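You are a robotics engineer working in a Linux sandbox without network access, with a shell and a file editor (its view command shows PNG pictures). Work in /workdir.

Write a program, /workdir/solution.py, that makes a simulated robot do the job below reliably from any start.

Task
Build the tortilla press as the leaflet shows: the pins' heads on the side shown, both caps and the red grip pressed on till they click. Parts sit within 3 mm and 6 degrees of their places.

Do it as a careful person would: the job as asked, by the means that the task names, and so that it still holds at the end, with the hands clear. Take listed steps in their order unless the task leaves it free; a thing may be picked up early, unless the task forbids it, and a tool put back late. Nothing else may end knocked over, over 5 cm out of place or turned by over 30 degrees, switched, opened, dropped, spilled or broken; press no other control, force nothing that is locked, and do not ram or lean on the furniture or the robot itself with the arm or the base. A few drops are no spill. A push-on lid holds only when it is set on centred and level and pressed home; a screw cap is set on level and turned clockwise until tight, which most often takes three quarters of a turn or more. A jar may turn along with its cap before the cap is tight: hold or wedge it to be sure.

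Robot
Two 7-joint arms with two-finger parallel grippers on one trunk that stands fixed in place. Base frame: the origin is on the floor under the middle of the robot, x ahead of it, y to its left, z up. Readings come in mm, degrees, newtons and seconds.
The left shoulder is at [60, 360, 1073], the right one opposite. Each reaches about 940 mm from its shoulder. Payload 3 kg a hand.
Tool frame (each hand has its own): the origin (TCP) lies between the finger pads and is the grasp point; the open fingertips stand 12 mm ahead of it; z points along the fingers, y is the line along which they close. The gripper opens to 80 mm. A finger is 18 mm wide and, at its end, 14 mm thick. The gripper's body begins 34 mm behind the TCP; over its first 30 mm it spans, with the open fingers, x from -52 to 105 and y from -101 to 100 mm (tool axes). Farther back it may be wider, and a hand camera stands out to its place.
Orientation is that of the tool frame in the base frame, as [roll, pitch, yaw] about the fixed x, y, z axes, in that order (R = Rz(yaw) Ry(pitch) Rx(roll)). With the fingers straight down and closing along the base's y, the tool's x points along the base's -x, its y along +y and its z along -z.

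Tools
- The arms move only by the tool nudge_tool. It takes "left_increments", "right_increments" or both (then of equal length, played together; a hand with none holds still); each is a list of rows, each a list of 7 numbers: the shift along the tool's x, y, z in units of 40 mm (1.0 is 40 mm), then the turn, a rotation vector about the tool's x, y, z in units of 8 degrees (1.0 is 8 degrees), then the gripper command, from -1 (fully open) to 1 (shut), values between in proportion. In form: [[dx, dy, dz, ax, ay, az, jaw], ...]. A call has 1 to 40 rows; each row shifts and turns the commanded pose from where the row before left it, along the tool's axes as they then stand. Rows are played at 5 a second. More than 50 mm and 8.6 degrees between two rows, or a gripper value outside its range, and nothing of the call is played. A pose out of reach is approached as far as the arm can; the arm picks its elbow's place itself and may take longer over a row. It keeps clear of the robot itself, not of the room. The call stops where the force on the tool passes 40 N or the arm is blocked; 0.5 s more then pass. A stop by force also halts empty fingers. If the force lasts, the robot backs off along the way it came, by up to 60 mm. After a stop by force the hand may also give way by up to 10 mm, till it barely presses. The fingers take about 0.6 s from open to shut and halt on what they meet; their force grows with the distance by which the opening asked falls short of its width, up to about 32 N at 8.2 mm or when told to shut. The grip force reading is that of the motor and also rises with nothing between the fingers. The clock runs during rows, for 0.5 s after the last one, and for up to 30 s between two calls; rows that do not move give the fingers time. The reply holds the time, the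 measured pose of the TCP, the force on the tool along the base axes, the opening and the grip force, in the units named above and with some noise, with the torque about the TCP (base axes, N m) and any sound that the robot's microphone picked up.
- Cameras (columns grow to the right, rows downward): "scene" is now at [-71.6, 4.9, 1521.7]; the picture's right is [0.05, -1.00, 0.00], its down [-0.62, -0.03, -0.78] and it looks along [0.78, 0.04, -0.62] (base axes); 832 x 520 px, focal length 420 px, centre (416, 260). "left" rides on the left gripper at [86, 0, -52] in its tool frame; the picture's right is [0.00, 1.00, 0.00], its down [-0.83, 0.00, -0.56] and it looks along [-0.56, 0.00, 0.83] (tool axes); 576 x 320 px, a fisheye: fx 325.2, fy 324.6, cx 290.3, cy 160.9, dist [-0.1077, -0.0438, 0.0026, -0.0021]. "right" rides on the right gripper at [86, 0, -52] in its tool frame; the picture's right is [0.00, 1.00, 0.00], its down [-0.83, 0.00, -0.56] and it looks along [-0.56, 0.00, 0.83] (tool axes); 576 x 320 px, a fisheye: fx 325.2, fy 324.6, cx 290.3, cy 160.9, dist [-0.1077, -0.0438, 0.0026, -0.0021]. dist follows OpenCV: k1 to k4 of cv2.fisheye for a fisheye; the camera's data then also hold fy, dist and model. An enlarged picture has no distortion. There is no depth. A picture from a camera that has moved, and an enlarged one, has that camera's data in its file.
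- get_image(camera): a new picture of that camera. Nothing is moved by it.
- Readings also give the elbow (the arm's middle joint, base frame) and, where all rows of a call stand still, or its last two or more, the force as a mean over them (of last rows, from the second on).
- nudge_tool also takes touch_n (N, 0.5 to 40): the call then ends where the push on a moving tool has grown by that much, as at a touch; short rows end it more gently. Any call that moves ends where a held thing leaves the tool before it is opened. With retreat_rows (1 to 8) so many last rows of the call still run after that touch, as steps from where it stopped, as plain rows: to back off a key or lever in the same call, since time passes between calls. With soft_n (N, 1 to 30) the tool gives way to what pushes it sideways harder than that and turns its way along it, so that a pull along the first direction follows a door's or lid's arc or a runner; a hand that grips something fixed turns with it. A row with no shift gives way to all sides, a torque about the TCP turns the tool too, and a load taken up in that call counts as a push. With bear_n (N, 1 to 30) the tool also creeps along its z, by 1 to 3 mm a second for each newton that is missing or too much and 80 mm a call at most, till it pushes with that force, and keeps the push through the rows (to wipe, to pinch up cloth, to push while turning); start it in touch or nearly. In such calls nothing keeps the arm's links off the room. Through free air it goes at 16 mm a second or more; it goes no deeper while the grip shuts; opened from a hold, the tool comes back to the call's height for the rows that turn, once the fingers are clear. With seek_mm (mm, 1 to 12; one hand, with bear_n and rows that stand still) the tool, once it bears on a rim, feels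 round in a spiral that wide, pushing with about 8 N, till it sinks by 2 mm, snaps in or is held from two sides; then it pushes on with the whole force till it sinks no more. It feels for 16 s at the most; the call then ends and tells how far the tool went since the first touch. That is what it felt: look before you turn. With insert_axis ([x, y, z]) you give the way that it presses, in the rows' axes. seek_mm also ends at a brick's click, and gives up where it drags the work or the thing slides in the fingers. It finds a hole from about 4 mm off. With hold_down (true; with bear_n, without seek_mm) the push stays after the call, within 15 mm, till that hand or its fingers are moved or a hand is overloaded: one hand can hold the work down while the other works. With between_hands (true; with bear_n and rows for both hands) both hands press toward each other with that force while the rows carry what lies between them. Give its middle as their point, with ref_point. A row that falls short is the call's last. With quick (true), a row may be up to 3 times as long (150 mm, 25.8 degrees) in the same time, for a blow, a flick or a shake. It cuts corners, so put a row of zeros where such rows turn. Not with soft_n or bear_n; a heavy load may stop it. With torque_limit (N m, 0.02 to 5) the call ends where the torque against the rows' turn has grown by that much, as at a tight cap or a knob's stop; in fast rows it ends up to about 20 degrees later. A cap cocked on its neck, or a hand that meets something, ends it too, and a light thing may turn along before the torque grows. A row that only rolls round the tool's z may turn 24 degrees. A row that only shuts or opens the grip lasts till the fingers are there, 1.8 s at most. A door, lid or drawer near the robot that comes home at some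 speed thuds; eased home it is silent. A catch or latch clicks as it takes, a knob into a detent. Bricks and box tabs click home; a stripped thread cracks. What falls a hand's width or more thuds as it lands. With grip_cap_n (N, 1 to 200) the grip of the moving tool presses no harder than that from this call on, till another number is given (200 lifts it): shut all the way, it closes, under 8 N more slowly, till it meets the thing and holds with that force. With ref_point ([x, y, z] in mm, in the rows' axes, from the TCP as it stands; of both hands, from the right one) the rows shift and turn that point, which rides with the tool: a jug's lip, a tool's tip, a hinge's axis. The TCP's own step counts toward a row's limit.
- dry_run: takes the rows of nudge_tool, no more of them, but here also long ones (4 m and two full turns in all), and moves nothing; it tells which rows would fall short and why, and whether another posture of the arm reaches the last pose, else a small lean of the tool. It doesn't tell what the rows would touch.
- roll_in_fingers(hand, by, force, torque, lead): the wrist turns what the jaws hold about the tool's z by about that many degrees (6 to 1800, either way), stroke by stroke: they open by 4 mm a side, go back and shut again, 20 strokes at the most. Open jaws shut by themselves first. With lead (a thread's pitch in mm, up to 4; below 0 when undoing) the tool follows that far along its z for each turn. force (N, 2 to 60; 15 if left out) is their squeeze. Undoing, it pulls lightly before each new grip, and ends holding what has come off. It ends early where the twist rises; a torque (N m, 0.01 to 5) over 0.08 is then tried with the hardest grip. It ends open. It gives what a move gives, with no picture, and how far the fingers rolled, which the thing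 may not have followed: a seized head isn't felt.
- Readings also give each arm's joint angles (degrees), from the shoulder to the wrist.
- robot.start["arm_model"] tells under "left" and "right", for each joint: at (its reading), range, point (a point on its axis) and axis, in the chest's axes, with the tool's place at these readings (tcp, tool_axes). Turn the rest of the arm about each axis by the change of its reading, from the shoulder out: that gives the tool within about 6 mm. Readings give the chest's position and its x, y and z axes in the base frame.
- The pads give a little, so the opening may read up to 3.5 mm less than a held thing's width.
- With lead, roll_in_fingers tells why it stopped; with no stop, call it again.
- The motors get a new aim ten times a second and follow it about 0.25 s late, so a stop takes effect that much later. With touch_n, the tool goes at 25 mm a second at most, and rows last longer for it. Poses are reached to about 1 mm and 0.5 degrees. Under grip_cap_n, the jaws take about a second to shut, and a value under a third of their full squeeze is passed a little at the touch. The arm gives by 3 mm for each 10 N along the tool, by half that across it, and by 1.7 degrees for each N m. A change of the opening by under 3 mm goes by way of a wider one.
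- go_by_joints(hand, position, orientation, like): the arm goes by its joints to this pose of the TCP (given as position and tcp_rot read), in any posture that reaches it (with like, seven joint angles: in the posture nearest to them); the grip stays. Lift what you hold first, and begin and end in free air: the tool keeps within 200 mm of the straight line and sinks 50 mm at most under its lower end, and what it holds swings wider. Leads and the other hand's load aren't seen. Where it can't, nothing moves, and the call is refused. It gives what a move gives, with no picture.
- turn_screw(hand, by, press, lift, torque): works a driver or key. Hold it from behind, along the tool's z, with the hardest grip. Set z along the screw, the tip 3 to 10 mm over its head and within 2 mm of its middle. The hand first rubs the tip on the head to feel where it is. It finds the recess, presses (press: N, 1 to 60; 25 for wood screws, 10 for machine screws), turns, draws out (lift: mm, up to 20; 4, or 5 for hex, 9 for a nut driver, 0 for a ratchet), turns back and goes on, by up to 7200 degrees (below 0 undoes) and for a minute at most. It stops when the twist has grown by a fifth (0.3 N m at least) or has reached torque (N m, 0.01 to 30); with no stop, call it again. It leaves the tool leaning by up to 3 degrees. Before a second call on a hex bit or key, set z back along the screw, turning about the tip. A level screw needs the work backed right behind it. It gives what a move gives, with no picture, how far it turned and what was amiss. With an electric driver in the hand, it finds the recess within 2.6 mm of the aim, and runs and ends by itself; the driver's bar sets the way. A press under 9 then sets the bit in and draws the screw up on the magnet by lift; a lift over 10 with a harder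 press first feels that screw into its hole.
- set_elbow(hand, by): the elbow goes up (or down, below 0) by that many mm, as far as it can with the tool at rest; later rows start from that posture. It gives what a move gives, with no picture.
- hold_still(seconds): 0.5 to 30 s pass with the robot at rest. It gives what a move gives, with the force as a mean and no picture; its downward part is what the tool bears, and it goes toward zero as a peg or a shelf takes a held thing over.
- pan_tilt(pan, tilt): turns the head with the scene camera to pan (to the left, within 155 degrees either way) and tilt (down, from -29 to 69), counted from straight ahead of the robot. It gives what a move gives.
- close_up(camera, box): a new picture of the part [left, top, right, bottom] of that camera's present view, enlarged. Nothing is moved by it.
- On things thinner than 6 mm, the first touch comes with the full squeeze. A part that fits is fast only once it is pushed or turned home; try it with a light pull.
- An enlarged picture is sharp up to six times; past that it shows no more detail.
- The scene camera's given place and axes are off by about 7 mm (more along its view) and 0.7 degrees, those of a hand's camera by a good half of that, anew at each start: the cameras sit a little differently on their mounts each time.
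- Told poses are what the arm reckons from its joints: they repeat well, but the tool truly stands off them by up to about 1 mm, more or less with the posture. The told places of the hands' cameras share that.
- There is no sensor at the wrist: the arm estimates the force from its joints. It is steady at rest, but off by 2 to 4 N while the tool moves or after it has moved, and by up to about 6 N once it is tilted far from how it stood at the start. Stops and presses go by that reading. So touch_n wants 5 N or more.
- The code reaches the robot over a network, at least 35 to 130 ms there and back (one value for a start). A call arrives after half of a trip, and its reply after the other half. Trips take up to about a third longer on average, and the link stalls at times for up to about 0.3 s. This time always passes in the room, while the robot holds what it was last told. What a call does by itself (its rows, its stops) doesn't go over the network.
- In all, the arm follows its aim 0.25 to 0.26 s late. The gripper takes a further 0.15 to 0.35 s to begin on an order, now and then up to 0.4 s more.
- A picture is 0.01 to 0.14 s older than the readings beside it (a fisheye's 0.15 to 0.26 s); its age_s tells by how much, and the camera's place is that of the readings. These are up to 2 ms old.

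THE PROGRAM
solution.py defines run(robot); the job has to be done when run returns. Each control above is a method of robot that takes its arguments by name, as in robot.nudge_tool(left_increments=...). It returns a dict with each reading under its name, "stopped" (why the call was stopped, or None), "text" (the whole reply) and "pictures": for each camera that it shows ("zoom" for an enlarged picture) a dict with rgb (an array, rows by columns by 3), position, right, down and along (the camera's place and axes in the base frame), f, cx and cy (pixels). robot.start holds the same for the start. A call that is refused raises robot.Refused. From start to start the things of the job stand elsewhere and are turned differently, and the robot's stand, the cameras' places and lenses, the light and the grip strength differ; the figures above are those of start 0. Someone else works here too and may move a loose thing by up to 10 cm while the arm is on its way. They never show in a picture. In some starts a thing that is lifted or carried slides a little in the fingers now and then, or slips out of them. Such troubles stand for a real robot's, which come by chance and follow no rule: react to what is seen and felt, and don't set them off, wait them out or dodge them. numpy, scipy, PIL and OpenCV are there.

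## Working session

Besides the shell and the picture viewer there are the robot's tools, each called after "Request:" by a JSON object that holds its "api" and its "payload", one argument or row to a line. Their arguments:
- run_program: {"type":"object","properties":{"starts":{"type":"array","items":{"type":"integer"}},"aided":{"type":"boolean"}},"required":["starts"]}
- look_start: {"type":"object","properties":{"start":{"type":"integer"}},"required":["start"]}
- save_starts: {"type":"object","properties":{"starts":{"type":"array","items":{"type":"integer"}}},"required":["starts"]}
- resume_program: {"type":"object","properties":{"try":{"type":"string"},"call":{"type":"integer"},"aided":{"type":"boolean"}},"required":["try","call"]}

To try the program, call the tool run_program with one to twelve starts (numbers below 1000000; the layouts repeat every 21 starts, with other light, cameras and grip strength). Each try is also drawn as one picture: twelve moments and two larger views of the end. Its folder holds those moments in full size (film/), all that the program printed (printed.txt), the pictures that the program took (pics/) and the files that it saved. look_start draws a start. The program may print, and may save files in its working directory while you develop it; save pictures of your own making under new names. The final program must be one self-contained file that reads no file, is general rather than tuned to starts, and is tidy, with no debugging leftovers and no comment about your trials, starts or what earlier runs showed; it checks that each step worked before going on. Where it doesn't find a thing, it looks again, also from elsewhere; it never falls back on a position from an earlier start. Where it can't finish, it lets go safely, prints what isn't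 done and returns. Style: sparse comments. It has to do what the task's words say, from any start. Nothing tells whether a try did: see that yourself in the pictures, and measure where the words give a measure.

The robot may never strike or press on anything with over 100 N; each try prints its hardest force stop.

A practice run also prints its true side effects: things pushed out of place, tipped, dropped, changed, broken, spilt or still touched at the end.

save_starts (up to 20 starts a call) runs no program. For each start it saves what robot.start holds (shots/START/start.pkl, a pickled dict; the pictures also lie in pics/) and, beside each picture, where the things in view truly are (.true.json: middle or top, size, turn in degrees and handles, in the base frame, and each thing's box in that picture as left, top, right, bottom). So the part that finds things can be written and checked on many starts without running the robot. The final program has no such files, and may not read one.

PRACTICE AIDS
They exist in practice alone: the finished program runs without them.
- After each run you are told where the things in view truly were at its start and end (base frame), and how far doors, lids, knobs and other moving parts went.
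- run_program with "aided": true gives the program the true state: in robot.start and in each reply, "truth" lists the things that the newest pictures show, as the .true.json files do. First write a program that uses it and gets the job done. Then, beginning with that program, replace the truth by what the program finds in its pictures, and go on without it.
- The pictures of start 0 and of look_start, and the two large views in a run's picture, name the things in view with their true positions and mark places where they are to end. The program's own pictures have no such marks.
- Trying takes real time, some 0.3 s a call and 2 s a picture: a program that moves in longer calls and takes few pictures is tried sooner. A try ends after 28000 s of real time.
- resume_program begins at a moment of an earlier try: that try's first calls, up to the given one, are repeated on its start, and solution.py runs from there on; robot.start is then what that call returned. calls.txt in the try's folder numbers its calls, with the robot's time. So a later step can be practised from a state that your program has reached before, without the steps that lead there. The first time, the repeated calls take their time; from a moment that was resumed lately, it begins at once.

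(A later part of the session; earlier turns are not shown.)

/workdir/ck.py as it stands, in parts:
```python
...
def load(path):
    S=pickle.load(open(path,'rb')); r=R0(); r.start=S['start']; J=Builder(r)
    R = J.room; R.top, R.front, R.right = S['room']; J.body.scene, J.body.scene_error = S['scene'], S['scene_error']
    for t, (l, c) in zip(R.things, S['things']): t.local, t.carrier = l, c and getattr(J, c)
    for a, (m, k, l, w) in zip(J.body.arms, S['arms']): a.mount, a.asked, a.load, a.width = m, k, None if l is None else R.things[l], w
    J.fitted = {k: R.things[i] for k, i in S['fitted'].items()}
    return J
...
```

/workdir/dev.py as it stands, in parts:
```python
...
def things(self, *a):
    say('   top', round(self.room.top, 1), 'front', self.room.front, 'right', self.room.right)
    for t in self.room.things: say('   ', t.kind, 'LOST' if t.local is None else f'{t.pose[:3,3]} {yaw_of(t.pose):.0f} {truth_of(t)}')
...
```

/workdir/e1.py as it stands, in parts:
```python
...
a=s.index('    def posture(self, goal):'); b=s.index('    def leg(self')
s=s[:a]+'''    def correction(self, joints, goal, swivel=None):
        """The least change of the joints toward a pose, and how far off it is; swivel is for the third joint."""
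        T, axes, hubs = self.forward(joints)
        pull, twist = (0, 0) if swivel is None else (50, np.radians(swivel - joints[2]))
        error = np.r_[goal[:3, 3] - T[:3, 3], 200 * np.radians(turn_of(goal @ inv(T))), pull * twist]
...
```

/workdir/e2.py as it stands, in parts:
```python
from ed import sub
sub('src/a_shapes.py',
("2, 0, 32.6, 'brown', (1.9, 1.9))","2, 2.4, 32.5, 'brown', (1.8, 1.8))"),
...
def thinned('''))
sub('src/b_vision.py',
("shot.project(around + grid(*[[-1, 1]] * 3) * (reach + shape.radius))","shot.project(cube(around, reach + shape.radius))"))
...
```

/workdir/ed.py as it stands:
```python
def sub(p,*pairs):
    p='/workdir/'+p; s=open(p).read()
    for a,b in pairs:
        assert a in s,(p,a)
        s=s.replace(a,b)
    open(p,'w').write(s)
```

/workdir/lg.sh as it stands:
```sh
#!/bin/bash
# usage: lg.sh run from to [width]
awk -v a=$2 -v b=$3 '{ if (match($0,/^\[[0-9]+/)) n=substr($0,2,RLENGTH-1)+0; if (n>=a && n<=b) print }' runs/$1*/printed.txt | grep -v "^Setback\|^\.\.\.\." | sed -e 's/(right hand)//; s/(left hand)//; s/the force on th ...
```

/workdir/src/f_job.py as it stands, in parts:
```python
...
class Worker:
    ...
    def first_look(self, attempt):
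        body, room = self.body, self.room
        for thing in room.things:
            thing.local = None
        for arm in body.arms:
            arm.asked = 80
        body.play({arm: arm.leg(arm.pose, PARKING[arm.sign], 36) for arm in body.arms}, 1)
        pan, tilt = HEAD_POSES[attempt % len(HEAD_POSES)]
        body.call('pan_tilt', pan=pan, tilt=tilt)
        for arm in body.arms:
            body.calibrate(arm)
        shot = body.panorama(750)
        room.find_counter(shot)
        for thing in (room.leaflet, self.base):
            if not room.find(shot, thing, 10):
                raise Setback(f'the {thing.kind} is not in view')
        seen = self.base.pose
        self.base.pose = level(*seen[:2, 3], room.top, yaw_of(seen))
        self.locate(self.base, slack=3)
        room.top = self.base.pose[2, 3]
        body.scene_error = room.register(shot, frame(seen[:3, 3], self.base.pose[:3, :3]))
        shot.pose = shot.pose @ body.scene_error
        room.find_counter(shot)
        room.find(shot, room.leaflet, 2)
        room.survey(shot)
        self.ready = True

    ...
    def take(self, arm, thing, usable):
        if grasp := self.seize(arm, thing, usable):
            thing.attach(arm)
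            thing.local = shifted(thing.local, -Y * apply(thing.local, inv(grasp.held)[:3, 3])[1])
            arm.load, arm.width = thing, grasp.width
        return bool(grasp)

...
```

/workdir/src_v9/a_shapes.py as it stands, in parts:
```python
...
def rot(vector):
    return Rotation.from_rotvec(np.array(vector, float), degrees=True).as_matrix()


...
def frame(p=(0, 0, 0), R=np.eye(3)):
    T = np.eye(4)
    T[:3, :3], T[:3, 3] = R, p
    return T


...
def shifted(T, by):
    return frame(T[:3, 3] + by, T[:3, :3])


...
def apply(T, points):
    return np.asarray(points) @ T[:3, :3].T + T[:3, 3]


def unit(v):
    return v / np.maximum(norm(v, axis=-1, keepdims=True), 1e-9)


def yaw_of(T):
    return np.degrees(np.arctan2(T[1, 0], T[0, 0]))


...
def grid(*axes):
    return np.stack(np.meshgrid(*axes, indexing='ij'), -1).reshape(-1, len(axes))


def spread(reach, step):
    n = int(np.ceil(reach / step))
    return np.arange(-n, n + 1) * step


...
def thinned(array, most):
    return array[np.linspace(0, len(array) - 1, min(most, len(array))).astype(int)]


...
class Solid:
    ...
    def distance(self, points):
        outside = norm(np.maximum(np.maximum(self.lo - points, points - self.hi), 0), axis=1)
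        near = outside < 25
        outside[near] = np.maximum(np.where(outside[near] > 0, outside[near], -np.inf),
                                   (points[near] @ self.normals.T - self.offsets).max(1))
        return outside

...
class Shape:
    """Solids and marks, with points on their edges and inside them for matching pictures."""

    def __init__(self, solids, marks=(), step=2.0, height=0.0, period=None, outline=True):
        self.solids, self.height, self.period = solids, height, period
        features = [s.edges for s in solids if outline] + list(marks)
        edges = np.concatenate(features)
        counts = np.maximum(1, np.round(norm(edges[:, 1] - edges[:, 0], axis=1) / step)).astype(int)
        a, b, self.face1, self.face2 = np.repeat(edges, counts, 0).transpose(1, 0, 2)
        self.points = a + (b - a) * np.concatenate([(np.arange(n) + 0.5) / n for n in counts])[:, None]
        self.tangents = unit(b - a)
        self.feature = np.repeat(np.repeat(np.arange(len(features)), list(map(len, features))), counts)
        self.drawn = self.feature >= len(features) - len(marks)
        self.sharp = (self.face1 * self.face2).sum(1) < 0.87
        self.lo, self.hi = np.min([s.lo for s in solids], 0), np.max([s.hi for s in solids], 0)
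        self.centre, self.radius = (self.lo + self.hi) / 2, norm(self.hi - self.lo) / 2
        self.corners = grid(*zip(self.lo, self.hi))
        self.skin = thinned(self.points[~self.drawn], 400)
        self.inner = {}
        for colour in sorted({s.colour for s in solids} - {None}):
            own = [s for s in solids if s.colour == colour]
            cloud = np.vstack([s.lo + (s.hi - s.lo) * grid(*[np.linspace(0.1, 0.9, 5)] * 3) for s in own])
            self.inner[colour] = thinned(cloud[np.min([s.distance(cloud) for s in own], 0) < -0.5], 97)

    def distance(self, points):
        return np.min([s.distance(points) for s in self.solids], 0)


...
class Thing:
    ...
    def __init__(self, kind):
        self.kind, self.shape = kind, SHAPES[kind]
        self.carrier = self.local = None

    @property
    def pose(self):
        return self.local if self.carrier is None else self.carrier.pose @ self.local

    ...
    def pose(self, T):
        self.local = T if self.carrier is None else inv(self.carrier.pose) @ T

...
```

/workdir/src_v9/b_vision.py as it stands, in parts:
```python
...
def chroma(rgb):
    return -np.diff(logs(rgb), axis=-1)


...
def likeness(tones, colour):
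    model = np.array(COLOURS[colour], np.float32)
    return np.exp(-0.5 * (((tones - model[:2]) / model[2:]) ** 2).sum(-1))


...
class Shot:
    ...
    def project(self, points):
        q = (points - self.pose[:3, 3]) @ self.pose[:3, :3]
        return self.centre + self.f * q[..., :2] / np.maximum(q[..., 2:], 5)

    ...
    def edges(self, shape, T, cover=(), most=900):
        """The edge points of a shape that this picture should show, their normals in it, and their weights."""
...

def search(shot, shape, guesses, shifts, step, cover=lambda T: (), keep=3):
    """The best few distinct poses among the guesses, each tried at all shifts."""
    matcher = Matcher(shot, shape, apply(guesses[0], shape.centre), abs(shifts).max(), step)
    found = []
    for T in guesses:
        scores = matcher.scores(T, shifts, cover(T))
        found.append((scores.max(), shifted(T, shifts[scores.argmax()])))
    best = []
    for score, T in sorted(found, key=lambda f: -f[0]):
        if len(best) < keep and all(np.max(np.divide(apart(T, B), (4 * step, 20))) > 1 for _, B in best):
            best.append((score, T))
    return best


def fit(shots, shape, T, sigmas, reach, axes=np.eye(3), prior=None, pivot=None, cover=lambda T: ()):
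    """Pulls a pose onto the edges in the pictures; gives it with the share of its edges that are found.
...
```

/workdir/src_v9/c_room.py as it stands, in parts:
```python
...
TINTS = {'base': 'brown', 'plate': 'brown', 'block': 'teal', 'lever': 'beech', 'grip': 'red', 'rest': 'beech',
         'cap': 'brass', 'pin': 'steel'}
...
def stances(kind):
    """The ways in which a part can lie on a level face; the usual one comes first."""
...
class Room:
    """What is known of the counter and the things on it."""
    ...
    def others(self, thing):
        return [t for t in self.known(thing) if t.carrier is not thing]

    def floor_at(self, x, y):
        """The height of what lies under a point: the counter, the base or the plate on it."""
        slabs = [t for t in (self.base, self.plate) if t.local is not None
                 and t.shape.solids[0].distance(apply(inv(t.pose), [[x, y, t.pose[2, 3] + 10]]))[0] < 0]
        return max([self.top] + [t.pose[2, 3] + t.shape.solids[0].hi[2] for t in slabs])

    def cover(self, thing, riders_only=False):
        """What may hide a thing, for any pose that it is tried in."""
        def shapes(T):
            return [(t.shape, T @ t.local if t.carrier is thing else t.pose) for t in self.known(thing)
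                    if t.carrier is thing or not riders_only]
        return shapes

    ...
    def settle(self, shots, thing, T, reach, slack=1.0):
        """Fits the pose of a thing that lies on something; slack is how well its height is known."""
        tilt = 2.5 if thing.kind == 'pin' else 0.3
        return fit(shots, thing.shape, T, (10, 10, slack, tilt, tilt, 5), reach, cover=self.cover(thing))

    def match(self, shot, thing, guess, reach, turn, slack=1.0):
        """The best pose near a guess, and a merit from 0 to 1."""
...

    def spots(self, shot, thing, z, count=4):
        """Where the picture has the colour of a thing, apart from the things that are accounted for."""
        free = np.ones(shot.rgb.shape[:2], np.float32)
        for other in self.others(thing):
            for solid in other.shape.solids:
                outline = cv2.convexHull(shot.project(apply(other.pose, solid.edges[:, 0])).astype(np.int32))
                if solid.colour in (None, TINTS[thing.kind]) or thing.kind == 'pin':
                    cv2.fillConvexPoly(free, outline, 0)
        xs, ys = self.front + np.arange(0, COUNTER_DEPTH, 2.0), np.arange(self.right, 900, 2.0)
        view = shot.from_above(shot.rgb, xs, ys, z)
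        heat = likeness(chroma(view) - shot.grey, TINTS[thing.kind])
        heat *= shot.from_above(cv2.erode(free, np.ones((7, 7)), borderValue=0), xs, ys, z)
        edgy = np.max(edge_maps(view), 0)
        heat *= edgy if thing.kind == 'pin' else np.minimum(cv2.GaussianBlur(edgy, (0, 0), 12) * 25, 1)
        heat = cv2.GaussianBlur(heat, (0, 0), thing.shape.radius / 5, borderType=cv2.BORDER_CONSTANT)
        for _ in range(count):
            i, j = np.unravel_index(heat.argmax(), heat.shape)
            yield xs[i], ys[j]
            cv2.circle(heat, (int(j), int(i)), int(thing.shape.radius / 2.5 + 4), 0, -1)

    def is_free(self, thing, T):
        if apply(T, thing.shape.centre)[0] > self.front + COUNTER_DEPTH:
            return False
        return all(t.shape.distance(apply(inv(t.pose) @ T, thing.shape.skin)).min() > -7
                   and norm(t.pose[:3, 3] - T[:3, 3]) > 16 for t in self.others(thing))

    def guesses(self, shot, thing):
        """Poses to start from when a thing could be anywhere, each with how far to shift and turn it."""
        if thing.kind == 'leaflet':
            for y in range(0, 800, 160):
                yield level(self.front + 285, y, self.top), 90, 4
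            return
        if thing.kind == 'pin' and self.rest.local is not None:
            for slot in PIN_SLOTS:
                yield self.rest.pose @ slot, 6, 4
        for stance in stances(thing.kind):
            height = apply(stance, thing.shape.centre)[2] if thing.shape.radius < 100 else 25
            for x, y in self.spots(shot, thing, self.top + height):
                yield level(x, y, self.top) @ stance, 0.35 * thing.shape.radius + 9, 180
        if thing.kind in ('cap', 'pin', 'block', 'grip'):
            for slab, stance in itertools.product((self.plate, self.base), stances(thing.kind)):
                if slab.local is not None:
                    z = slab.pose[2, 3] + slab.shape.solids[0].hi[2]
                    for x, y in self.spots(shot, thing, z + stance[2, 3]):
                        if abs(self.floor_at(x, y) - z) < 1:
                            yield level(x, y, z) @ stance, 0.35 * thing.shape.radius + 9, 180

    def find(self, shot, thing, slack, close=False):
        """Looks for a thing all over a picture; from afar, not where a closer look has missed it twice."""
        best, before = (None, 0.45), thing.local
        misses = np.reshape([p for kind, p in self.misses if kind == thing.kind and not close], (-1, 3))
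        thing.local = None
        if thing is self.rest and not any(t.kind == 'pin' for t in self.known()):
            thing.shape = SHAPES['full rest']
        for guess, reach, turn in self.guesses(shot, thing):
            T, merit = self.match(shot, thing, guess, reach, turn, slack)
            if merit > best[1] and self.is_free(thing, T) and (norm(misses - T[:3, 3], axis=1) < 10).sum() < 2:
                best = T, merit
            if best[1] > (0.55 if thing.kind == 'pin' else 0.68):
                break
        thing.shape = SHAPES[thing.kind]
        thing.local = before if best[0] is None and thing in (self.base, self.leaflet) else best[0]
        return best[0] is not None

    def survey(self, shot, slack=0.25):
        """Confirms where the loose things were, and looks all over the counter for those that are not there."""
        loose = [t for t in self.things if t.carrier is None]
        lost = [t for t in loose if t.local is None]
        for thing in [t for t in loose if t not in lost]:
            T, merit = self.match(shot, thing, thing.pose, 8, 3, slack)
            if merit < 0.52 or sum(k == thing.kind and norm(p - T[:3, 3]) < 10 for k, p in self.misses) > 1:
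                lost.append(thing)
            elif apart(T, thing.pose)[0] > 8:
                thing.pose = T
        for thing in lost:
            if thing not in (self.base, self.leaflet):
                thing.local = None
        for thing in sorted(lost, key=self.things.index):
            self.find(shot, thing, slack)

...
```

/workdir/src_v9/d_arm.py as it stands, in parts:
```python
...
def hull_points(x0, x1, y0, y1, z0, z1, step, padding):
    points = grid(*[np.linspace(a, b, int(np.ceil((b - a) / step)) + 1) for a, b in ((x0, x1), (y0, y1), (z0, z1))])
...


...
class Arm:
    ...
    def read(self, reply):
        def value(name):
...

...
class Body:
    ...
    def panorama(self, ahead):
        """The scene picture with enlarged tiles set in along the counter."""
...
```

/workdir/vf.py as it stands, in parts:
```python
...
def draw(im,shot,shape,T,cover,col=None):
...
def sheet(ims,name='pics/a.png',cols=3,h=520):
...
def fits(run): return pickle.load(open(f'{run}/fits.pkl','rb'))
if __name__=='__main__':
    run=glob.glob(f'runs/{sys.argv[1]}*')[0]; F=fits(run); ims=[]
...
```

```bash
cd /workdir; grep -h "DROP \|LANDED" runs/042_*/printed.txt | cut -c1-220; python3 - <<'E'
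import pickle,glob,cv2,numpy as np
ims=[]
for f in sorted(glob.glob('runs/042_*/drop_*.pkl')):
    d=pickle.load(open(f,'rb')); im=d['shot'][0][...,::-1].copy(); im=cv2.resize(im,(320,320),interpolation=cv2.INTER_AREA)
    cv2.putText(im,f.split('start')[1].replace('/drop_',' ')[:-4],(5,20),0,0.6,(0,255,255),2); ims.append(im)
while len(ims)%5: ims.append(ims[0]*0)
cv2.imwrite('pics/a.png',np.vstack([np.hstack(ims[k:k+5]) for k in range(0,len(ims),5)]))
E
```

```text
[188 381s] DROP lever [-12.8   0.  148.6]
[200 399s] LANDED lever [(array([-18.,   2.,  93.]), 0.0, 90)] found [-49.9 832.6  10.6]
[148 305s] DROP block [ 35.   -1.6 101.5]
[166 333s] LANDED block [(array([-55.,  65.,  67.]), 27.0, 0)] found [-54.8  65.5  67.5]
[213 431s] DROP lever [-27.7   0.5 136. ]
[228 455s] LANDED lever [(array([-2.,  2., 95.]), 177.0, 89)] found None
[25 44s] DROP plate [101.4 -84.4 151. ]
[37 61s] LANDED plate [(array([ 151., -143.,   43.]), -166.0, 13)] found None
[134 270s] DROP low cap [-44.7 -52.3 119.5]
[148 289s] LANDED cap [(array([ 28., -49.,  63.]), -178.0, 90), (array([ -22., -436.,   10.]), -26.0, 90)] found [ 28.1 -48.3  63.4]
[230 459s] DROP lever [-12.8   0.  136. ]
[244 482s] LANDED lever [(array([-14.,  -2.,  94.]), -8.0, 90)] found None
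[166 320s] DROP block [-36.2   1.9 122.8]
[180 335s] LANDED block [(array([-54., 335.,  15.]), -128.0, 0)] found [-54.7 336.6  15. ]
[225 408s] DROP lever [ -9.4  -7.  148.2]
[239 425s] LANDED lever [(array([  81., -188.,   11.]), 178.0, 90)] found [  80.4 -189.1   11.6]
[318 581s] DROP high cap [ 46.4   2.4 196.6]
[330 594s] LANDED cap [(array([-108.,   43.,   61.]), -1.0, 90), (array([ 70.,   4., 114.]), 179.0, 90)] found [249.6  27.4  10. ]
[26 49s] DROP plate [-107.9    2.7  151.5]
[46 84s] LANDED plate [(array([-105.,    7.,  102.]), 2.0, 0)] found None
[173 370s] DROP block [  8.7   1.7 109.3]
[194 401s] LANDED block [(array([ 15., 144.,  14.]), -90.0, 0)] found [ 15.4 144.   15. ]
[298 616s] DROP high cap [  8.   67.9 154.9]
[310 630s] LANDED cap [(array([ 5., 69., 62.]), 17.0, 90), (array([-109.,   43.,   61.]), 3.0, 90)] found [ 6.3 70.7 61.9]
[365 730s] DROP grip [-117.8   -5.5  157.8]
[377 743s] LANDED grip [(array([-148.,  -36., -902.]), 123.0, 90)] found None
[26 49s] DROP plate [-116.8   18.9  148.2]
[40 73s] LANDED plate [(array([-237.,   13.,   56.]), 0.0, 29)] found None
[25 43s] DROP plate [ 52.6  11.6 151.7]
[39 66s] LANDED plate [(array([11., 18., 90.]), 169.0, 31)] found None
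[26 48s] DROP plate [ 66.4  -7.8 151.8]
[39 69s] LANDED plate [(array([15., -6., 92.]), -175.0, 33)] found None
```

View /workdir/pics/a.png

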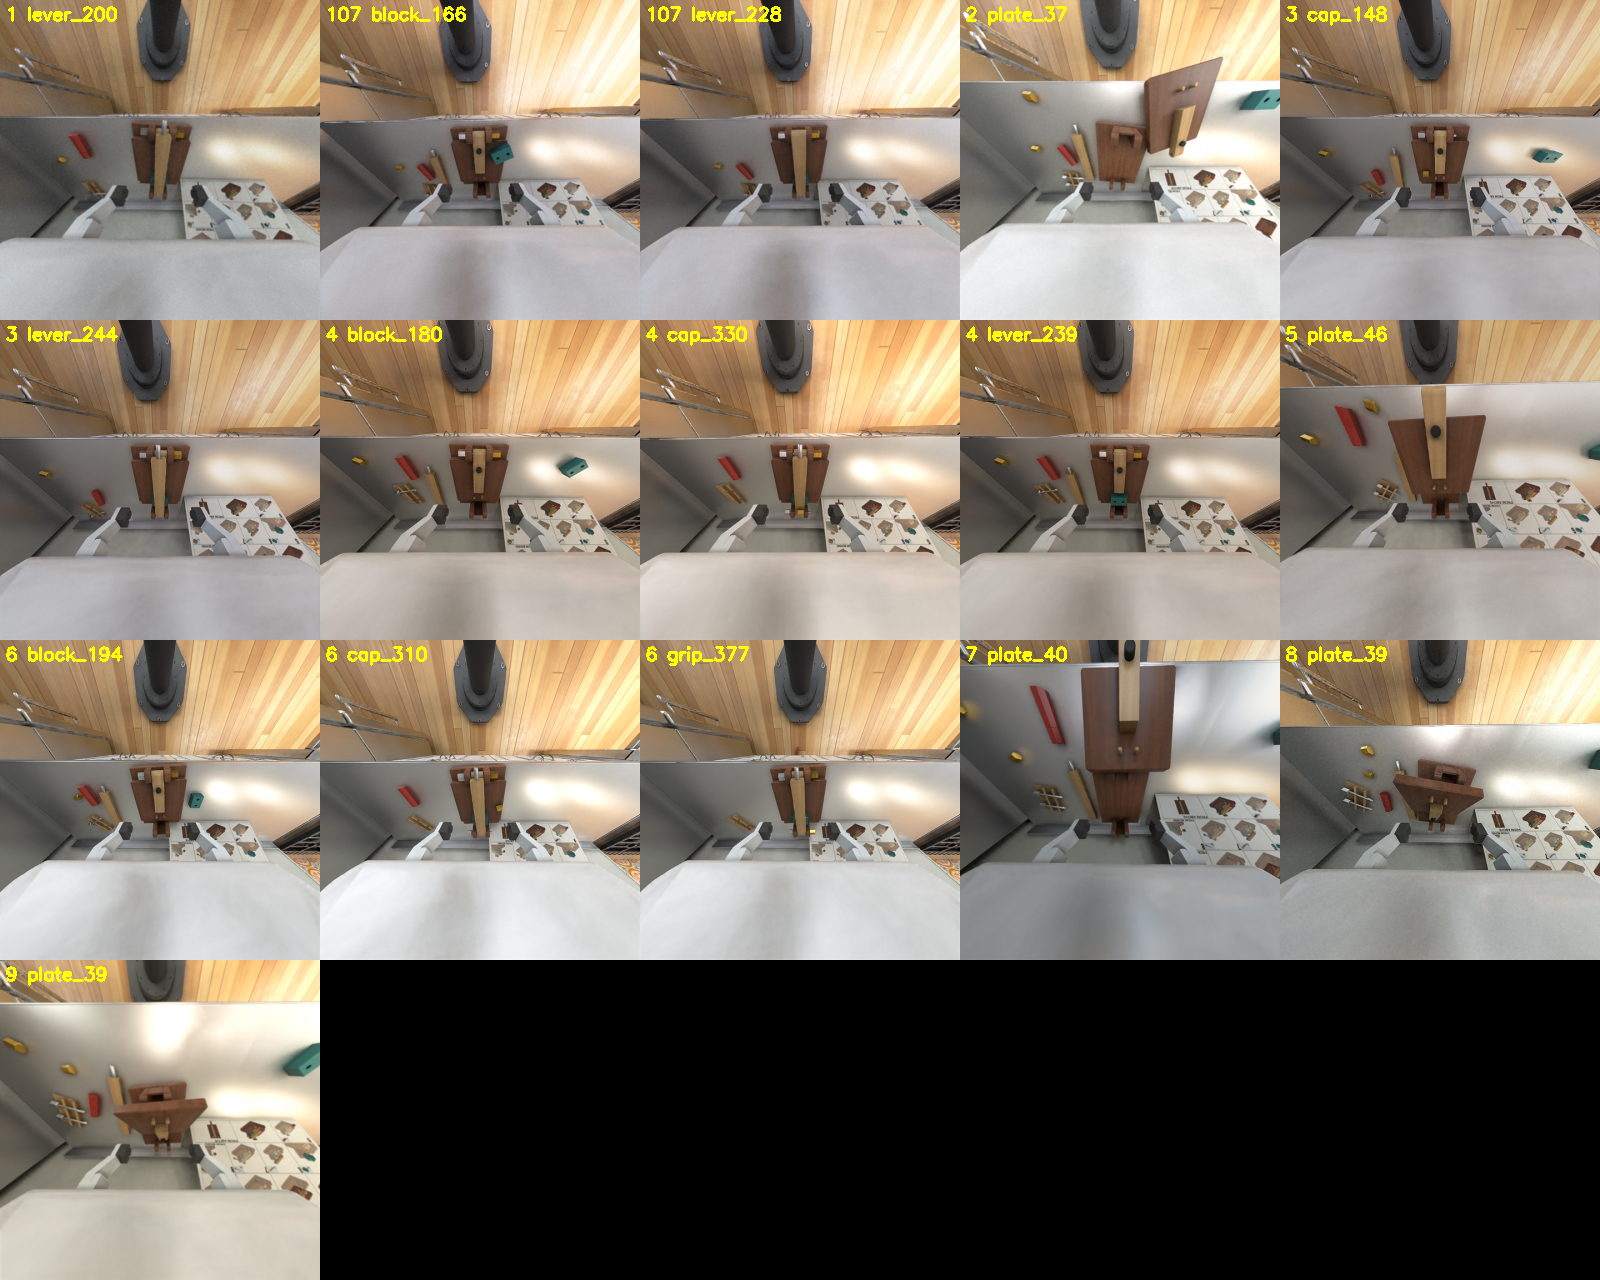

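```bash
cd /workdir; grep -m3 " lever " runs/042_start107/printed.txt | cut -c1-160;  ./lg.sh 042_start107 190 214 170 | grep -v "measure\|error" | head -60
```

```text
[12 12s]     lever [747.5 -71.5 926.9] 180 err [20.5 -0.5  0.9] yaw -0 tilt 90
[161 326s]     lever [747.5 -71.5 926.9] 180 err [20.5 -0.5  0.9] yaw -0 tilt 90
[196 389s] STEP lever cpu 32
[190 382s] nudge 5 t8 l [699.1 115.1 985.7] F[-4.8 -0.6 3. ] w55.8 
[191 383s] nudge 6 t8 l [699.9 112.4 986. ] F[-1.3 1.1 1.8] w55.8 
[192 384s] nudge 2 t8 l [698.7 111.9 986.4] F[-0.6 -0.6 0.8] w55.8 
[193 385s] nudge 1 t8 l [698.7 111.9 986.3] F[-0.7 -1.2 0.7] w55.8 
[193 385s] let_go left base 70
[195 389s] DRIFT left [ -23.7 41. 62.3 84.2 -36.9 76.9 -137.3] planned [ 21.2 25. 0. 86.1 -0.2 68.8 -157.1] gap 559
[196 389s] fit refit base [196] 0.82 moved [-0.4 0. 0.1] [ 0. 0.1 -0. ]
[196 389s] fit refit block [196] 0.87 moved [0.5 0.4 0.2] [-0. 0.3 0.2]
[196 389s] correct block
[196 389s] STEP lever cpu 32
[196 389s] pick right lever
[197 394s] DRIFT left [-104. 30.8 125.7 123.7 -25.3 76.8 -91.9] planned [ 11.3 -16.4 -0. 125.1 -0.1 71.2 -112.6] gap 704
[198 398s] go_by_joints [-104. 30.8 125.7 123.7 -25.3 76.8 -91.9] like [ 2.7 -16.4 7.7 125. 2.2 71.3 -114.5] got [ 1.5 -16.3 8.7 124.9 2.5 71.3 -114.9]
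[200 406s] inspect right lever 14
[201 406s] match lever 0.86 [ 1.2 -0.6 0.3] [-0.1 0.3 0.5]
[201 406s] match lever 0.81 [-20.1 -0.8 0.3] [-0. 0.1 0.5]
[202 406s] -> [748.1 -72.1 927.3] -179.7 err [21.1 -1.1 1.3] yaw 0 tilt 90
[203 409s] inspect right lever 5
[204 409s] match lever 0.73 [6.1 0.4 0.4] [-0.1 -0. -0. ]
[204 409s] -> [754.3 -71.7 927.8] -179.7 err [27.3 -0.7 1.8] yaw 0 tilt 90
[209 418s] nudge 11 t8 r [759.8 -71.8 931.4] F[-0.2 0.5 0.2] w47.8 
[212 422s] holds lever w 31.8 [-5.5 -0. 3.8] joints [ 21.8 45.4 1. 67.8 -0.8 66.7 -157.7]
[212 422s] slide_in right lever 1.5 -2.5
[213 431s] DROP lever [-27.7 0.5 136. ]
```

```bash
cd /workdir; ls runs/042_start8/pics | tr '\n' ' ' | cut -c1-1500; echo; cat runs/042_start8/pics/005_scene.json; echo; cat runs/042_start8/pics/006_zoom.json; echo; cat runs/042_start8/pics/006_zoom.true.json 2>/dev/null | cut -c1-600; sed -n 22,44p runs/042_start8/calls.txt | tr '\n' ';'; sed -n 1,12p src/c_room.py
```

```text
000_left.json 000_left.png 000_right.json 000_right.png 000_scene.json 000_scene.png 003_zoom.json 003_zoom.png 004_zoom.json 004_zoom.png 005_scene.json 005_scene.png 006_zoom.json 006_zoom.png 007_zoom.json 007_zoom.png 008_zoom.json 008_zoom.png 011_zoom.json 011_zoom.png 012_zoom.json 012_zoom.png 013_zoom.json 013_zoom.png 016_zoom.json 016_zoom.png 017_zoom.json 017_zoom.png 019_zoom.json 019_zoom.png 020_zoom.json 020_zoom.png 038_scene.json 038_scene.png 039_zoom.json 039_zoom.png 040_zoom.json 040_zoom.png 041_zoom.json 041_zoom.png 044_zoom.json 044_zoom.png 045_zoom.json 045_zoom.png 046_zoom.json 046_zoom.png 047_zoom.json 047_zoom.png 051_zoom.json 051_zoom.png 054_zoom.json 054_zoom.png 057_zoom.json 057_zoom.png 061_zoom.json 061_zoom.png 064_zoom.json 064_zoom.png 067_zoom.json 067_zoom.png 070_scene.json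 070_scene.png 071_zoom.json 071_zoom.png 072_zoom.json 072_zoom.png 073_zoom.json 073_zoom.png 076_zoom.json 076_zoom.png 077_zoom.json 077_zoom.png 078_zoom.json 078_zoom.png 082_zoom.json 082_zoom.png 084_zoom.json 084_zoom.png 087_zoom.json 087_zoom.png 091_zoom.json 091_zoom.png 094_zoom.json 094_zoom.png 096_zoom.json 096_zoom.png 101_scene.json 101_scene.png 102_zoom.json 102_zoom.png 103_zoom.json 103_zoom.png 104_zoom.json 104_zoom.png 107_zoom.json 107_zoom.png 108_zoom.json 108_zoom.png 109_zoom.json 109_zoom.png 112_zoom.json 112_zoom.png 115_zoom.json 115_zoom.png 117_zoom.json 117_zoom.png 121_zoom.json 121_zoom.png 123_zoom.json 123_zoom.png 126

{"position": [-70.6, 11.4, 1525.6], "right": [0.1218, -0.9925, 0.0], "down": [-0.5831, -0.0716, -0.8092], "along": [0.8032, 0.0986, -0.5875], "f": 422.7, "cx": 416.0, "cy": 260.0, "age_s": 0.04}
{"position": [-70.6, 11.4, 1525.6], "right": [0.1218, -0.9925, 0.0], "down": [-0.5831, -0.0716, -0.8092], "along": [0.8032, 0.0986, -0.5875], "f": 1292.9, "cx": 1199.1, "cy": 318.1, "age_s": 0.033}
22 34.0 s nudge_tool;23 35.1 s nudge_tool;24 37.0 s nudge_tool;25 43.1 s nudge_tool;26 44.7 s nudge_tool;27 46.2 s nudge_tool;28 47.8 s nudge_tool;29 50.4 s nudge_tool;30 55.5 s nudge_tool;31 55.6 s get_image;32 55.7 s close_up;33 55.9 s close_up;34 56.0 s close_up;35 66.0 s nudge_tool;36 66.1 s close_up;37 66.3 s close_up;38 66.3 s close_up;39 66.5 s close_up;40 70.9 s nudge_tool;41 73.7 s nudge_tool;42 73.8 s close_up;43 81.9 s nudge_tool;44 81.9 s close_up;

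# ---------------------------------------------------------------- the counter and what lies on it

COUNTER_HEIGHT, COUNTER_DEPTH = 915, 480
TINTS = {'base': 'brown', 'plate': 'brown', 'block': 'teal', 'lever': 'beech', 'grip': 'red', 'rest': 'beech',
         'cap': 'brass', 'pin': 'steel'}
PIN_SLOTS = [frame((0, y, 14.7)) for y in (-28, 28)]


def stances(kind):
    """The ways in which a part can lie on a level face; the usual one comes first."""
```

```bash
cd /workdir; python3 - <<'E'
from ed import sub
sub('src/a_shapes.py',
("""        self.carrier = self.local = None

    @property""","""        self.carrier = self.local = None
        self.handled = False

    @property"""))
sub('src/b_vision.py',
('''def search(shot, shape, guesses, shifts, step, cover=lambda T: (), keep=3):
    """The best few distinct poses among the guesses, each tried at all shifts."""
''','''def search(shot, shape, guesses, shifts, step, cover=lambda T: (), keep=3, landings=None):
    """The best few distinct poses among the guesses, each tried at all shifts or where it lands from them."""
'''),
("""        scores = matcher.scores(T, shifts, cover(T))
        found.append((scores.max(), shifted(T, shifts[scores.argmax()])))
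""","""        moves = landings(T) if landings else shifts
        scores = matcher.scores(T, moves, cover(T))
        found.append((scores.max(), shifted(T, moves[scores.argmax()])))
"""))
sub('src/c_room.py',
('''    def cover(self, thing, riders_only=False):''','''    def relief(self, thing, margin):
        """A function for the height of what lies under points, and one for the lowest within a margin of them."""
        def cells(points):
            return np.clip(points[..., :2] / 2 + (0, 500), 0, 999).astype(np.int32)

        heights = np.full((1000, 1000), self.top, np.float32)
        solids = [apply(t.pose, s.edges[:, 0]) for t in self.others(thing) for s in t.shape.solids]
        for points in sorted(solids, key=lambda p: p[:, 2].max()):
            cv2.fillConvexPoly(heights, cv2.convexHull(cells(points)), points[:, 2].max())
        both = np.dstack([heights, cv2.erode(heights, np.ones((int(margin) | 1,) * 2))])
        return lambda points: both.reshape(-1, 2)[cells(points) @ (1, 1000)]

    def is_propped(self, thing, T):
        """Whether a part that has been in a hand rests on something other than a floor."""
        x, y, z = apply(T, thing.shape.centre)
        heights = [apply(stance, thing.shape.centre)[2] for stance in stances(thing.kind)]
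        return thing.handled and abs(z - self.floor_at(x, y) - heights).min() > 2.5

    def cover(self, thing, riders_only=False):'''),
("""        tilt = 2.5 if thing.kind == 'pin' else 0.3
""","""        slack, tilt = (4, 4) if self.is_propped(thing, T) else (slack, 2.5 if thing.kind == 'pin' else 0.3)
"""),
('''    def spots(self, shot, thing, z, count=4):
''','''    def match_propped(self, shot, thing, point, slanted):
        """The best pose near the line of sight to a point for a part that has fallen on others, and its merit."""
        shape, ray = thing.shape, point - shot.pose[:3, 3]
        step, angle, slant = PROPPED[thing.kind]
        tips = grid(spread(slant, angle), spread(slant, angle), [0]) if slanted else np.zeros((1, 3))
        tips = rot(tips[(abs(tips[:, :2]).min(1) <= angle) & (tips.any(1) == slanted)])
        turns = [rot(Z * yaw) @ tip @ stance[:3, :3]
                 for yaw in range(0, 360, angle) for tip in tips for stance in stances(thing.kind)]
        reach, along = 0.35 * shape.radius + 9, unit(ray * (X + Y))
        shifts = grid(spread(reach - 50 * ray @ along / ray[2], step), spread(reach, step)) @ [along, np.cross(Z, along)]
        body, relief = shape.solids[0], self.relief(thing, step + 2)
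        faces = hull_points(*np.c_[body.lo, body.hi].ravel(), 13, 0)[:, :3]
        surface = np.vstack([thinned(shape.skin, 70), faces[body.distance(faces) < 1]])

        def landings(T):
            points = apply(T, surface).astype(np.float32)
            drops = (relief(points + shifts[:, None].astype(np.float32)) - points[:, 2:]).max(1)
            return (shifts[:, None] + drops[..., None] * Z).reshape(-1, 3)

        guesses = [frame(point - R @ shape.centre, R) for R in turns]
        poses = [fit([shot], shape, T, (10, 10, 4, 5, 5, 5), step, cover=self.cover(thing))[0]
                 for _, T in search(shot, shape, guesses, shifts, step, keep=5, landings=landings)]
        found = [self.match(shot, thing, T, 2, 1) for T in poses]
        return max(((T, merit * self.is_free(thing, T) - 0.03) for T, merit in found), key=lambda f: f[1])

    def spots(self, shot, thing, z, tint, count=4):
'''),
("""                if solid.colour in (None, TINTS[thing.kind]) or thing.kind == 'pin':
                    cv2.fillConvexPoly(free, outline, 0)
""","""                if solid.colour in (None, tint) or (tint == 'steel' and not thing.handled):
                    cv2.fillConvexPoly(free, outline, 0)
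                elif tint == 'steel':
                    cv2.polylines(free, [outline], True, 0, 3)
"""),
("likeness(chroma(view) - shot.grey, TINTS[thing.kind])","likeness(chroma(view) - shot.grey, tint)"),
("self.spots(shot, thing, self.top + height):","self.spots(shot, thing, self.top + height, TINTS[thing.kind]):"),
("self.spots(shot, thing, z + stance[2, 3]):","self.spots(shot, thing, z + stance[2, 3], TINTS[thing.kind]):"),
('''    def find(self, shot, thing, slack, close=False):
''','''    def candidates(self, shot, thing, slack):
        for guess, reach, turn in self.guesses(shot, thing):
            yield self.match(shot, thing, guess, reach, turn, slack)
        tint, z = 'beech' if thing is self.plate else TINTS.get(thing.kind), self.top + 65
        for slanted in (False, True) if thing.handled else ():
            for x, y in self.spots(shot, thing, z, tint, 2 if slanted else 4):
                yield self.match_propped(shot, thing, np.array([x, y, z]), slanted)

    def find(self, shot, thing, slack, close=False):
'''),
("""        for guess, reach, turn in self.guesses(shot, thing):
            T, merit = self.match(shot, thing, guess, reach, turn, slack)
            if merit > best[1]""","""        for T, merit in self.candidates(shot, thing, slack):
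            if merit > best[1]"""),
("""        loose = [t for t in self.things if t.carrier is None]
        lost =""","""        loose = [t for t in self.things if t.carrier is None]
        if self.plate.handled and self.plate.local is None:
            self.find(shot, self.plate, slack)  # It may hide much of the base.
        lost ="""),
("""PIN_SLOTS =""","""# For a part that has fallen on others: the steps in which it is shifted and turned, and its greatest slant.
PROPPED = {'plate': (10, 9, 36), 'lever': (6, 6, 18), 'block': (3.5, 15, 45), 'grip': (4, 10, 40), 'pin': (3.5, 10, 40),
           'cap': (2, 15, 30)}
PIN_SLOTS ="""))
E
cat > dr.py <<'E'
import sys,json,time
from vf import *
class Stub(Body):
    def __init__(s,run,first,err):
        s.files=[f for f in sorted(glob.glob(run+'/pics/*.json')) if 'true' not in f][first:]; s.scene_error=err
    def call(s,name,**k):
        f=s.files.pop(0); d=json.load(open(f)); d['rgb']=cv2.imread(f[:-4]+'png')[...,::-1].copy()
        return {'pictures':{'scene':d,'zoom':d}}
def case(f):
    run=f.rsplit('/',1)[0]; d=pickle.load(open(f,'rb')); S=d['snap']
    calls=[l.split() for l in open(run+'/calls.txt')]
    k=sum(c[-1]=='get_image' and int(c[0])<S['n'] for c in calls)
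    files=[g for g in sorted(glob.glob(run+'/pics/*.json')) if 'true' not in g]
    first=[i for i,g in enumerate(files) if 'scene' in g][k]
    R=Room(); R.top,R.front,R.right=S['room']
    for t,(l,c) in zip(R.things,S['things']): t.local,t.carrier=l,(R.base if c=='base' else None)
    if R.things[d['thing']] is R.plate:
        S0=pickle.load(open(glob.glob(run+'/ck_plate*')[0],'rb')); R.base.local=S0['things'][1][0]
    shot=Stub(run,first,S['scene_error']).panorama(R.front+230)
    return R,R.things[d['thing']],shot,d
if __name__=='__main__':
    ims=[]
    for f in sys.argv[2:]:
        R,t,shot,d=case(f); t.local=None; t.handled=True; t0=time.time()
        log=[]; orig=R.candidates
        def cand(*a):
            for T,m in orig(*a): log.append(m); yield T,m
        R.candidates=cand
        R.find(shot,t,0.25)
        tr=[(np.array(x['centre']),x['yaw'],x['tilt']) for x in d['truth'] if x['name'].split()[-1]==t.kind]
        s='none'
        if t.local is not None:
            c=apply(t.pose,t.shape.centre); b=min(tr,key=lambda x:norm(x[0]-c))
            s=f'err {(c-b[0]).round(1)} yaw {yaw_of(t.pose):.0f}/{b[1]} tilt {np.degrees(np.arccos(t.pose[2,2])):.0f}/{b[2]} propped {R.is_propped(t,t.pose)}'
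            im=shot.rgb.copy(); draw(im,shot,t.shape,t.pose,R.cover(t)(t.pose)); p=shot.project(c).astype(int); h=int(t.shape.radius*1.6+50)
            ims.append(np.pad(im,((400,400),(400,400),(0,0)))[p[1]+400-h:p[1]+400+h,p[0]+400-h:p[0]+400+h])
        print(f.split('start')[1],s,f'{time.time()-t0:.0f}s',' '.join(f'{m:.2f}'[-3:] for m in log[-7:]),len(log),flush=True)
    if ims: sheet(ims,sys.argv[1],4,380)
E
python3 dr.py pics/a.png runs/042_*/drop_plate* runs/042_*/drop_block* > o1.txt 2>&1 & python3 dr.py pics/b.png runs/042_*/drop_lever* runs/042_*/drop_cap* > o2.txt 2>&1; wait; cat o1.txt o2.txt
```

```text
2/drop_plate_37.pkl err [ 0.6  0.9 -0.9] yaw -166/-166.0 tilt 13/13 propped True 7s .45 .40 .29 .35 .83 5
5/drop_plate_46.pkl err [-1.7  0.3  1.2] yaw 2/2.0 tilt 0/0 propped True 7s .30 .27 .24 .39 .84 5
7/drop_plate_40.pkl none 98s .24 .21 .27 .22 .24 .37 .39 10
8/drop_plate_39.pkl err [-31.3   3.2  20.2] yaw -9/169.0 tilt 31/31 propped True 93s .30 .32 .19 .21 .18 .61 .33 10
9/drop_plate_39.pkl err [-27.7  -6.2  19.1] yaw 2/-175.0 tilt 32/33 propped True 52s .24 .36 .36 .21 .25 .34 .70 9
107/drop_block_166.pkl err [-0.2  0.3  0.4] yaw -153/27.0 tilt 0/0 propped False 2s .71 .51 .59 .54 .50 .42 .86 13
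4/drop_block_180.pkl err [-0.5  1.3  0.4] yaw 51/-128.0 tilt 0/0 propped False 0s .82 1
6/drop_block_194.pkl err [-0.4  1.1  0.5] yaw 90/-90.0 tilt 0/0 propped False 0s .89 1
1/drop_lever_200.pkl err [-11.3  -0.1   9.8] yaw -3/0.0 tilt 1/90 propped True 16s .38 .54 .65 .49 .45 .60 .84 10
107/drop_lever_228.pkl err [-7.1 -2.2  9.6] yaw -178/177.0 tilt 2/89 propped True 10s .21 .42 .47 .00 .15 .29 .86 9
3/drop_lever_244.pkl err [-11.3  -2.2   8.9] yaw 1/-8.0 tilt 1/90 propped True 15s .36 .69 .33 .32 .37 .61 .81 10
4/drop_lever_239.pkl err [-0.8 -0.8  0.3] yaw -3/178.0 tilt 0/90 propped False 1s .79 1
3/drop_cap_148.pkl err [ 1.2  0.4 -0.3] yaw -88/-178.0 tilt 0/90 propped False 3s .39 .36 .00 .34 .38 .34 .81 13
4/drop_cap_330.pkl err [ 179.8   18.4 -104.2] yaw 23/179.0 tilt 0/90 propped False 0s .74 1
6/drop_cap_310.pkl err [0.5 1.3 0.5] yaw -71/17.0 tilt 0/90 propped False 2s .42 .36 .00 .00 .38 .32 .76 13
```

```bash
cd /workdir; python3 - <<'E'
from dr import *
ims=[]
for f in ['runs/042_start7/drop_plate_40.pkl','runs/042_start8/drop_plate_39.pkl','runs/042_start9/drop_plate_39.pkl','runs/042_start3/drop_lever_244.pkl']:
    R,t,shot,d=case(f); c=np.array([x['centre'] for x in d['truth'] if x['name'].split()[-1]==t.kind][0],float)
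    p=shot.project(c).astype(int); h=260; im=shot.rgb.copy(); t.local=None; t.handled=True
    for i,(x,y) in enumerate(R.spots(shot,t,R.top+65,'beech')):
        q=shot.project(np.array([x,y,R.top+65])).astype(int); cv2.putText(im,str(i),tuple(map(int,q)),0,0.8,(0,255,255),2)
    ims.append(np.pad(im,((400,400),(400,400),(0,0)))[p[1]+400-h:p[1]+400+h,p[0]+400-h:p[0]+400+h])
sheet(ims,'pics/c.png',4,400)
a=cv2.imread('pics/a.png')[:380]; c=cv2.imread('pics/c.png'); cv2.imwrite('pics/c.png',np.vstack([c[:,:1520],a]))
E
```

```text
(no output)
```

View /workdir/pics/c.png

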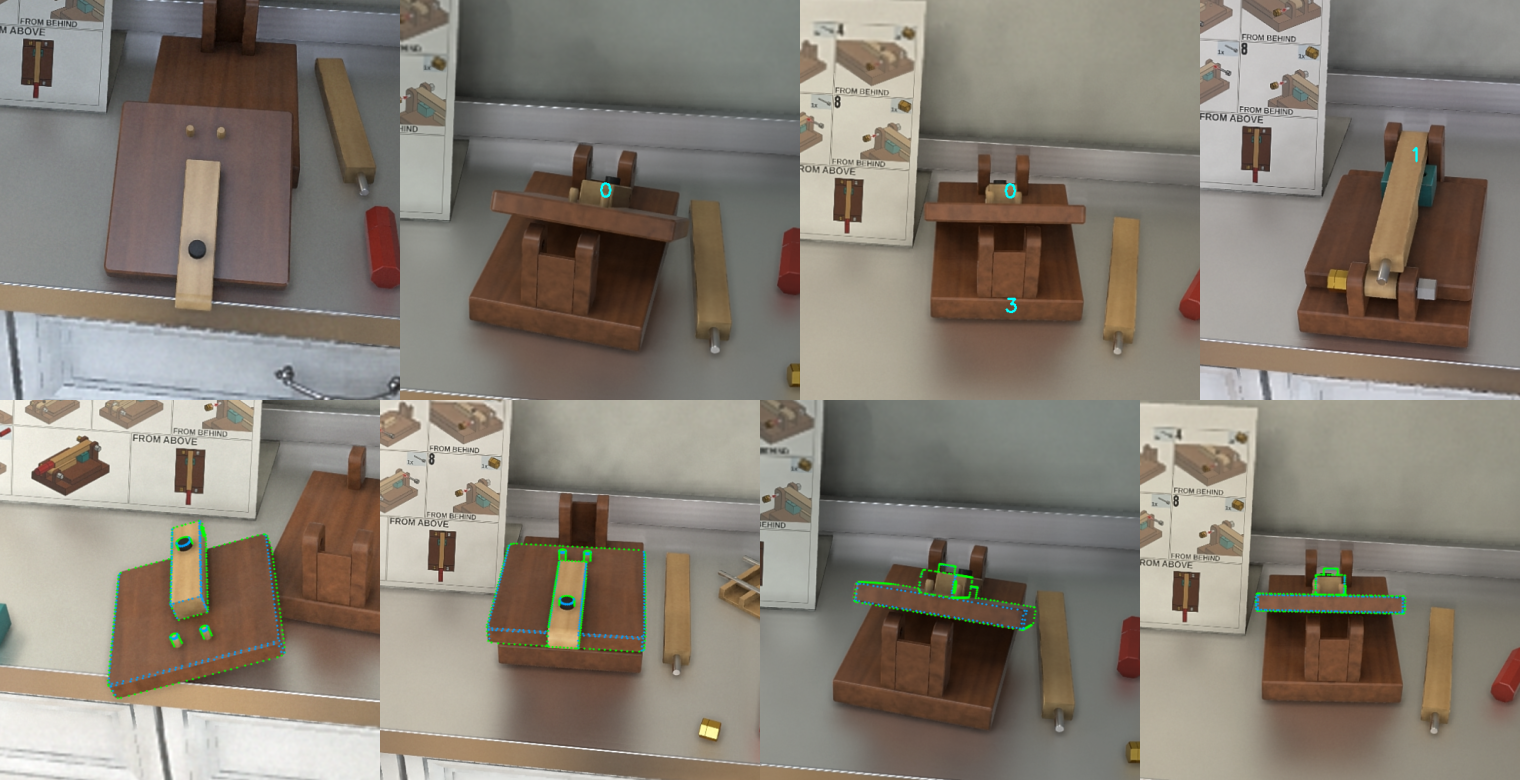

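```bash
cd /workdir; python3 - <<'E'
import re
s=open('src/c_room.py').read()
a=s.index("    def relief(self, thing, margin):"); b=s.index("    def is_propped(")
s=s[:a]+'''    def landings(self, thing, shifts, step):
        """A function for the moves that bring a pose, from each of these shifts, down on what lies there."""
        def cells(points):
            return np.round(points[:, :2] / 2).astype(np.int32)

        heights = np.full((1000, 1000), self.top, np.float32)
        solids = [apply(t.pose, s.edges[:, 0]) for t in self.others(thing) for s in t.shape.solids]
        for points in sorted(solids, key=lambda p: p[:, 2].max()):
            cv2.fillConvexPoly(heights, cv2.convexHull(cells(points + 1000 * Y)), points[:, 2].max())
        # The shifts are coarse, so a part may also have passed what it only just touches.
        reliefs = heights, cv2.erode(heights, np.ones((int(step + 2) | 1,) * 2))
        body = thing.shape.solids[0]
        faces = hull_points(*np.c_[body.lo, body.hi].ravel(), 13, 0)[:, :3]
        surface = np.vstack([thinned(thing.shape.skin, 70), faces[body.distance(faces) < 1]])

        def moves(T):
            points = apply(T, surface).astype(np.float32)
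            index = (cells(shifts) @ (1, 1000))[:, None] + cells(points + 1000 * Y) @ (1, 1000)
            drops = [(relief.take(index, mode='clip') - points[:, 2]).max(1) for relief in reliefs]
            return np.vstack([shifts + np.outer(drops[0], Z), (shifts + np.outer(drops[1], Z))[drops[1] < drops[0]]])
        return moves

'''+s[b:]
a=s.index("    def match_propped("); b=s.index("    def spots(")
s=s[:a]+'''    def match_propped(self, shot, thing, point, slanted):
        """The best pose near the line of sight to a point for a part that has fallen on others, and its merit."""
        shape, ray = thing.shape, point - shot.pose[:3, 3]
        step, angle, slant = PROPPED[thing.kind]
        tips = grid(spread(slant, angle), spread(slant, angle), [0])
        tips = rot(tips[(abs(tips[:, :2]).min(1) <= angle) & (tips.any(1) == slanted)])
        turns = [rot(Z * yaw) @ tip @ stance[:3, :3]
                 for yaw in range(0, 360, angle) for tip in tips for stance in stances(thing.kind)]
        reach, ahead = 0.35 * shape.radius + 9, unit(ray * (X + Y))
        shifts = grid(spread(reach - 60 * ray @ ahead / ray[2], step), spread(reach, step))
        shifts = shifts @ [ahead, np.cross(Z, ahead)]
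        guesses = [frame(point - R @ shape.centre, R) for R in turns]
        best, play = (guesses[0], 0), (10, 10, 3, 5, 5, 5) if slanted else (10, 10, 0.5, 0.5, 0.5, 5)
        for _, T in search(shot, shape, guesses, shifts, step, keep=6, landings=self.landings(thing, shifts, step)):
            T, merit = self.match(shot, thing, fit([shot], shape, T, play, step, cover=self.cover(thing))[0], 2, 1)
            best = max(best, (T, merit * self.is_free(thing, T) - 0.04 * slanted), key=lambda b: b[1])
        return best

'''+s[b:]
a=s.index("    def candidates("); b=s.index("    def find(self")
s=s[:a]+'''    def candidates(self, shot, thing, slack):
        """Poses with their merits. A part that has been in a hand may have fallen on others."""
        z, tints = self.top + 35, [TINTS.get(thing.kind)] + ['beech'] * (thing is self.plate)
        spots = [self.spots(shot, thing, z, tint, 3) for tint in tints if thing.handled]
        points = [np.array([x, y, z]) for ranked in zip(*spots) for x, y in ranked]
        yield from (self.match_propped(shot, thing, point, False) for point in points)
        yield from (self.match(shot, thing, *guess, slack) for guess in self.guesses(shot, thing))
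        yield from (self.match_propped(shot, thing, point, True) for point in points[:2])

'''+s[b:]
open('src/c_room.py','w').write(s)
E
python3 dr.py pics/a.png runs/042_*/drop_plate* runs/042_*/drop_block* > o1.txt 2>&1 & python3 dr.py pics/b.png runs/042_*/drop_lever* runs/042_*/drop_cap* > o2.txt 2>&1; wait; cat o1.txt o2.txt
```

```text
2/drop_plate_37.pkl err [ 0.6  0.9 -0.9] yaw -166/-166.0 tilt 13/13 propped True 21s .32 .31 .45 .40 .29 .35 .82 11
5/drop_plate_46.pkl err [-1.7  0.3  1.2] yaw 2/2.0 tilt 0/0 propped True 2s .35 .87 2
7/drop_plate_40.pkl none 35s .30 .24 .25 .25 .24 .38 .38 12
8/drop_plate_39.pkl none 40s .28 .40 .20 .27 .30 .44 .39 12
9/drop_plate_39.pkl err [-3.3 -0.4  2.4] yaw -174/-175.0 tilt 33/33 propped True 39s .42 .23 .35 .24 .36 .32 .79 12
107/drop_block_166.pkl err [-0.   0.4  0.2] yaw -153/27.0 tilt 0/0 propped False 1s .88 1
4/drop_block_180.pkl err [-0.6  1.2  0.5] yaw 51/-128.0 tilt 0/0 propped False 1s .82 1
6/drop_block_194.pkl err [-1.  1.  1.] yaw -90/-90.0 tilt 0/0 propped False 1s .91 1
1/drop_lever_200.pkl err [-4.8 -0.4  8.3] yaw -3/0.0 tilt 2/90 propped True 4s .59 .80 2
107/drop_lever_228.pkl err [-7.7 -1.6  6.1] yaw -178/177.0 tilt 1/89 propped True 2s .91 1
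3/drop_lever_244.pkl err [13.7 -1.1  5.3] yaw -179/-8.0 tilt 1/90 propped True 2s .77 1
4/drop_lever_239.pkl err [-0.5 -0.9  0.1] yaw -3/178.0 tilt 1/90 propped False 2s .82 1
3/drop_cap_148.pkl err [ 1.   0.4 -0.2] yaw -89/-178.0 tilt 0/90 propped False 1s .82 1
4/drop_cap_330.pkl err [-2.   0.3  1.7] yaw -92/179.0 tilt 1/90 propped True 2s .00 .80 2
6/drop_cap_310.pkl err [0.  1.2 0.8] yaw -71/17.0 tilt 0/90 propped False 1s .78 1
```

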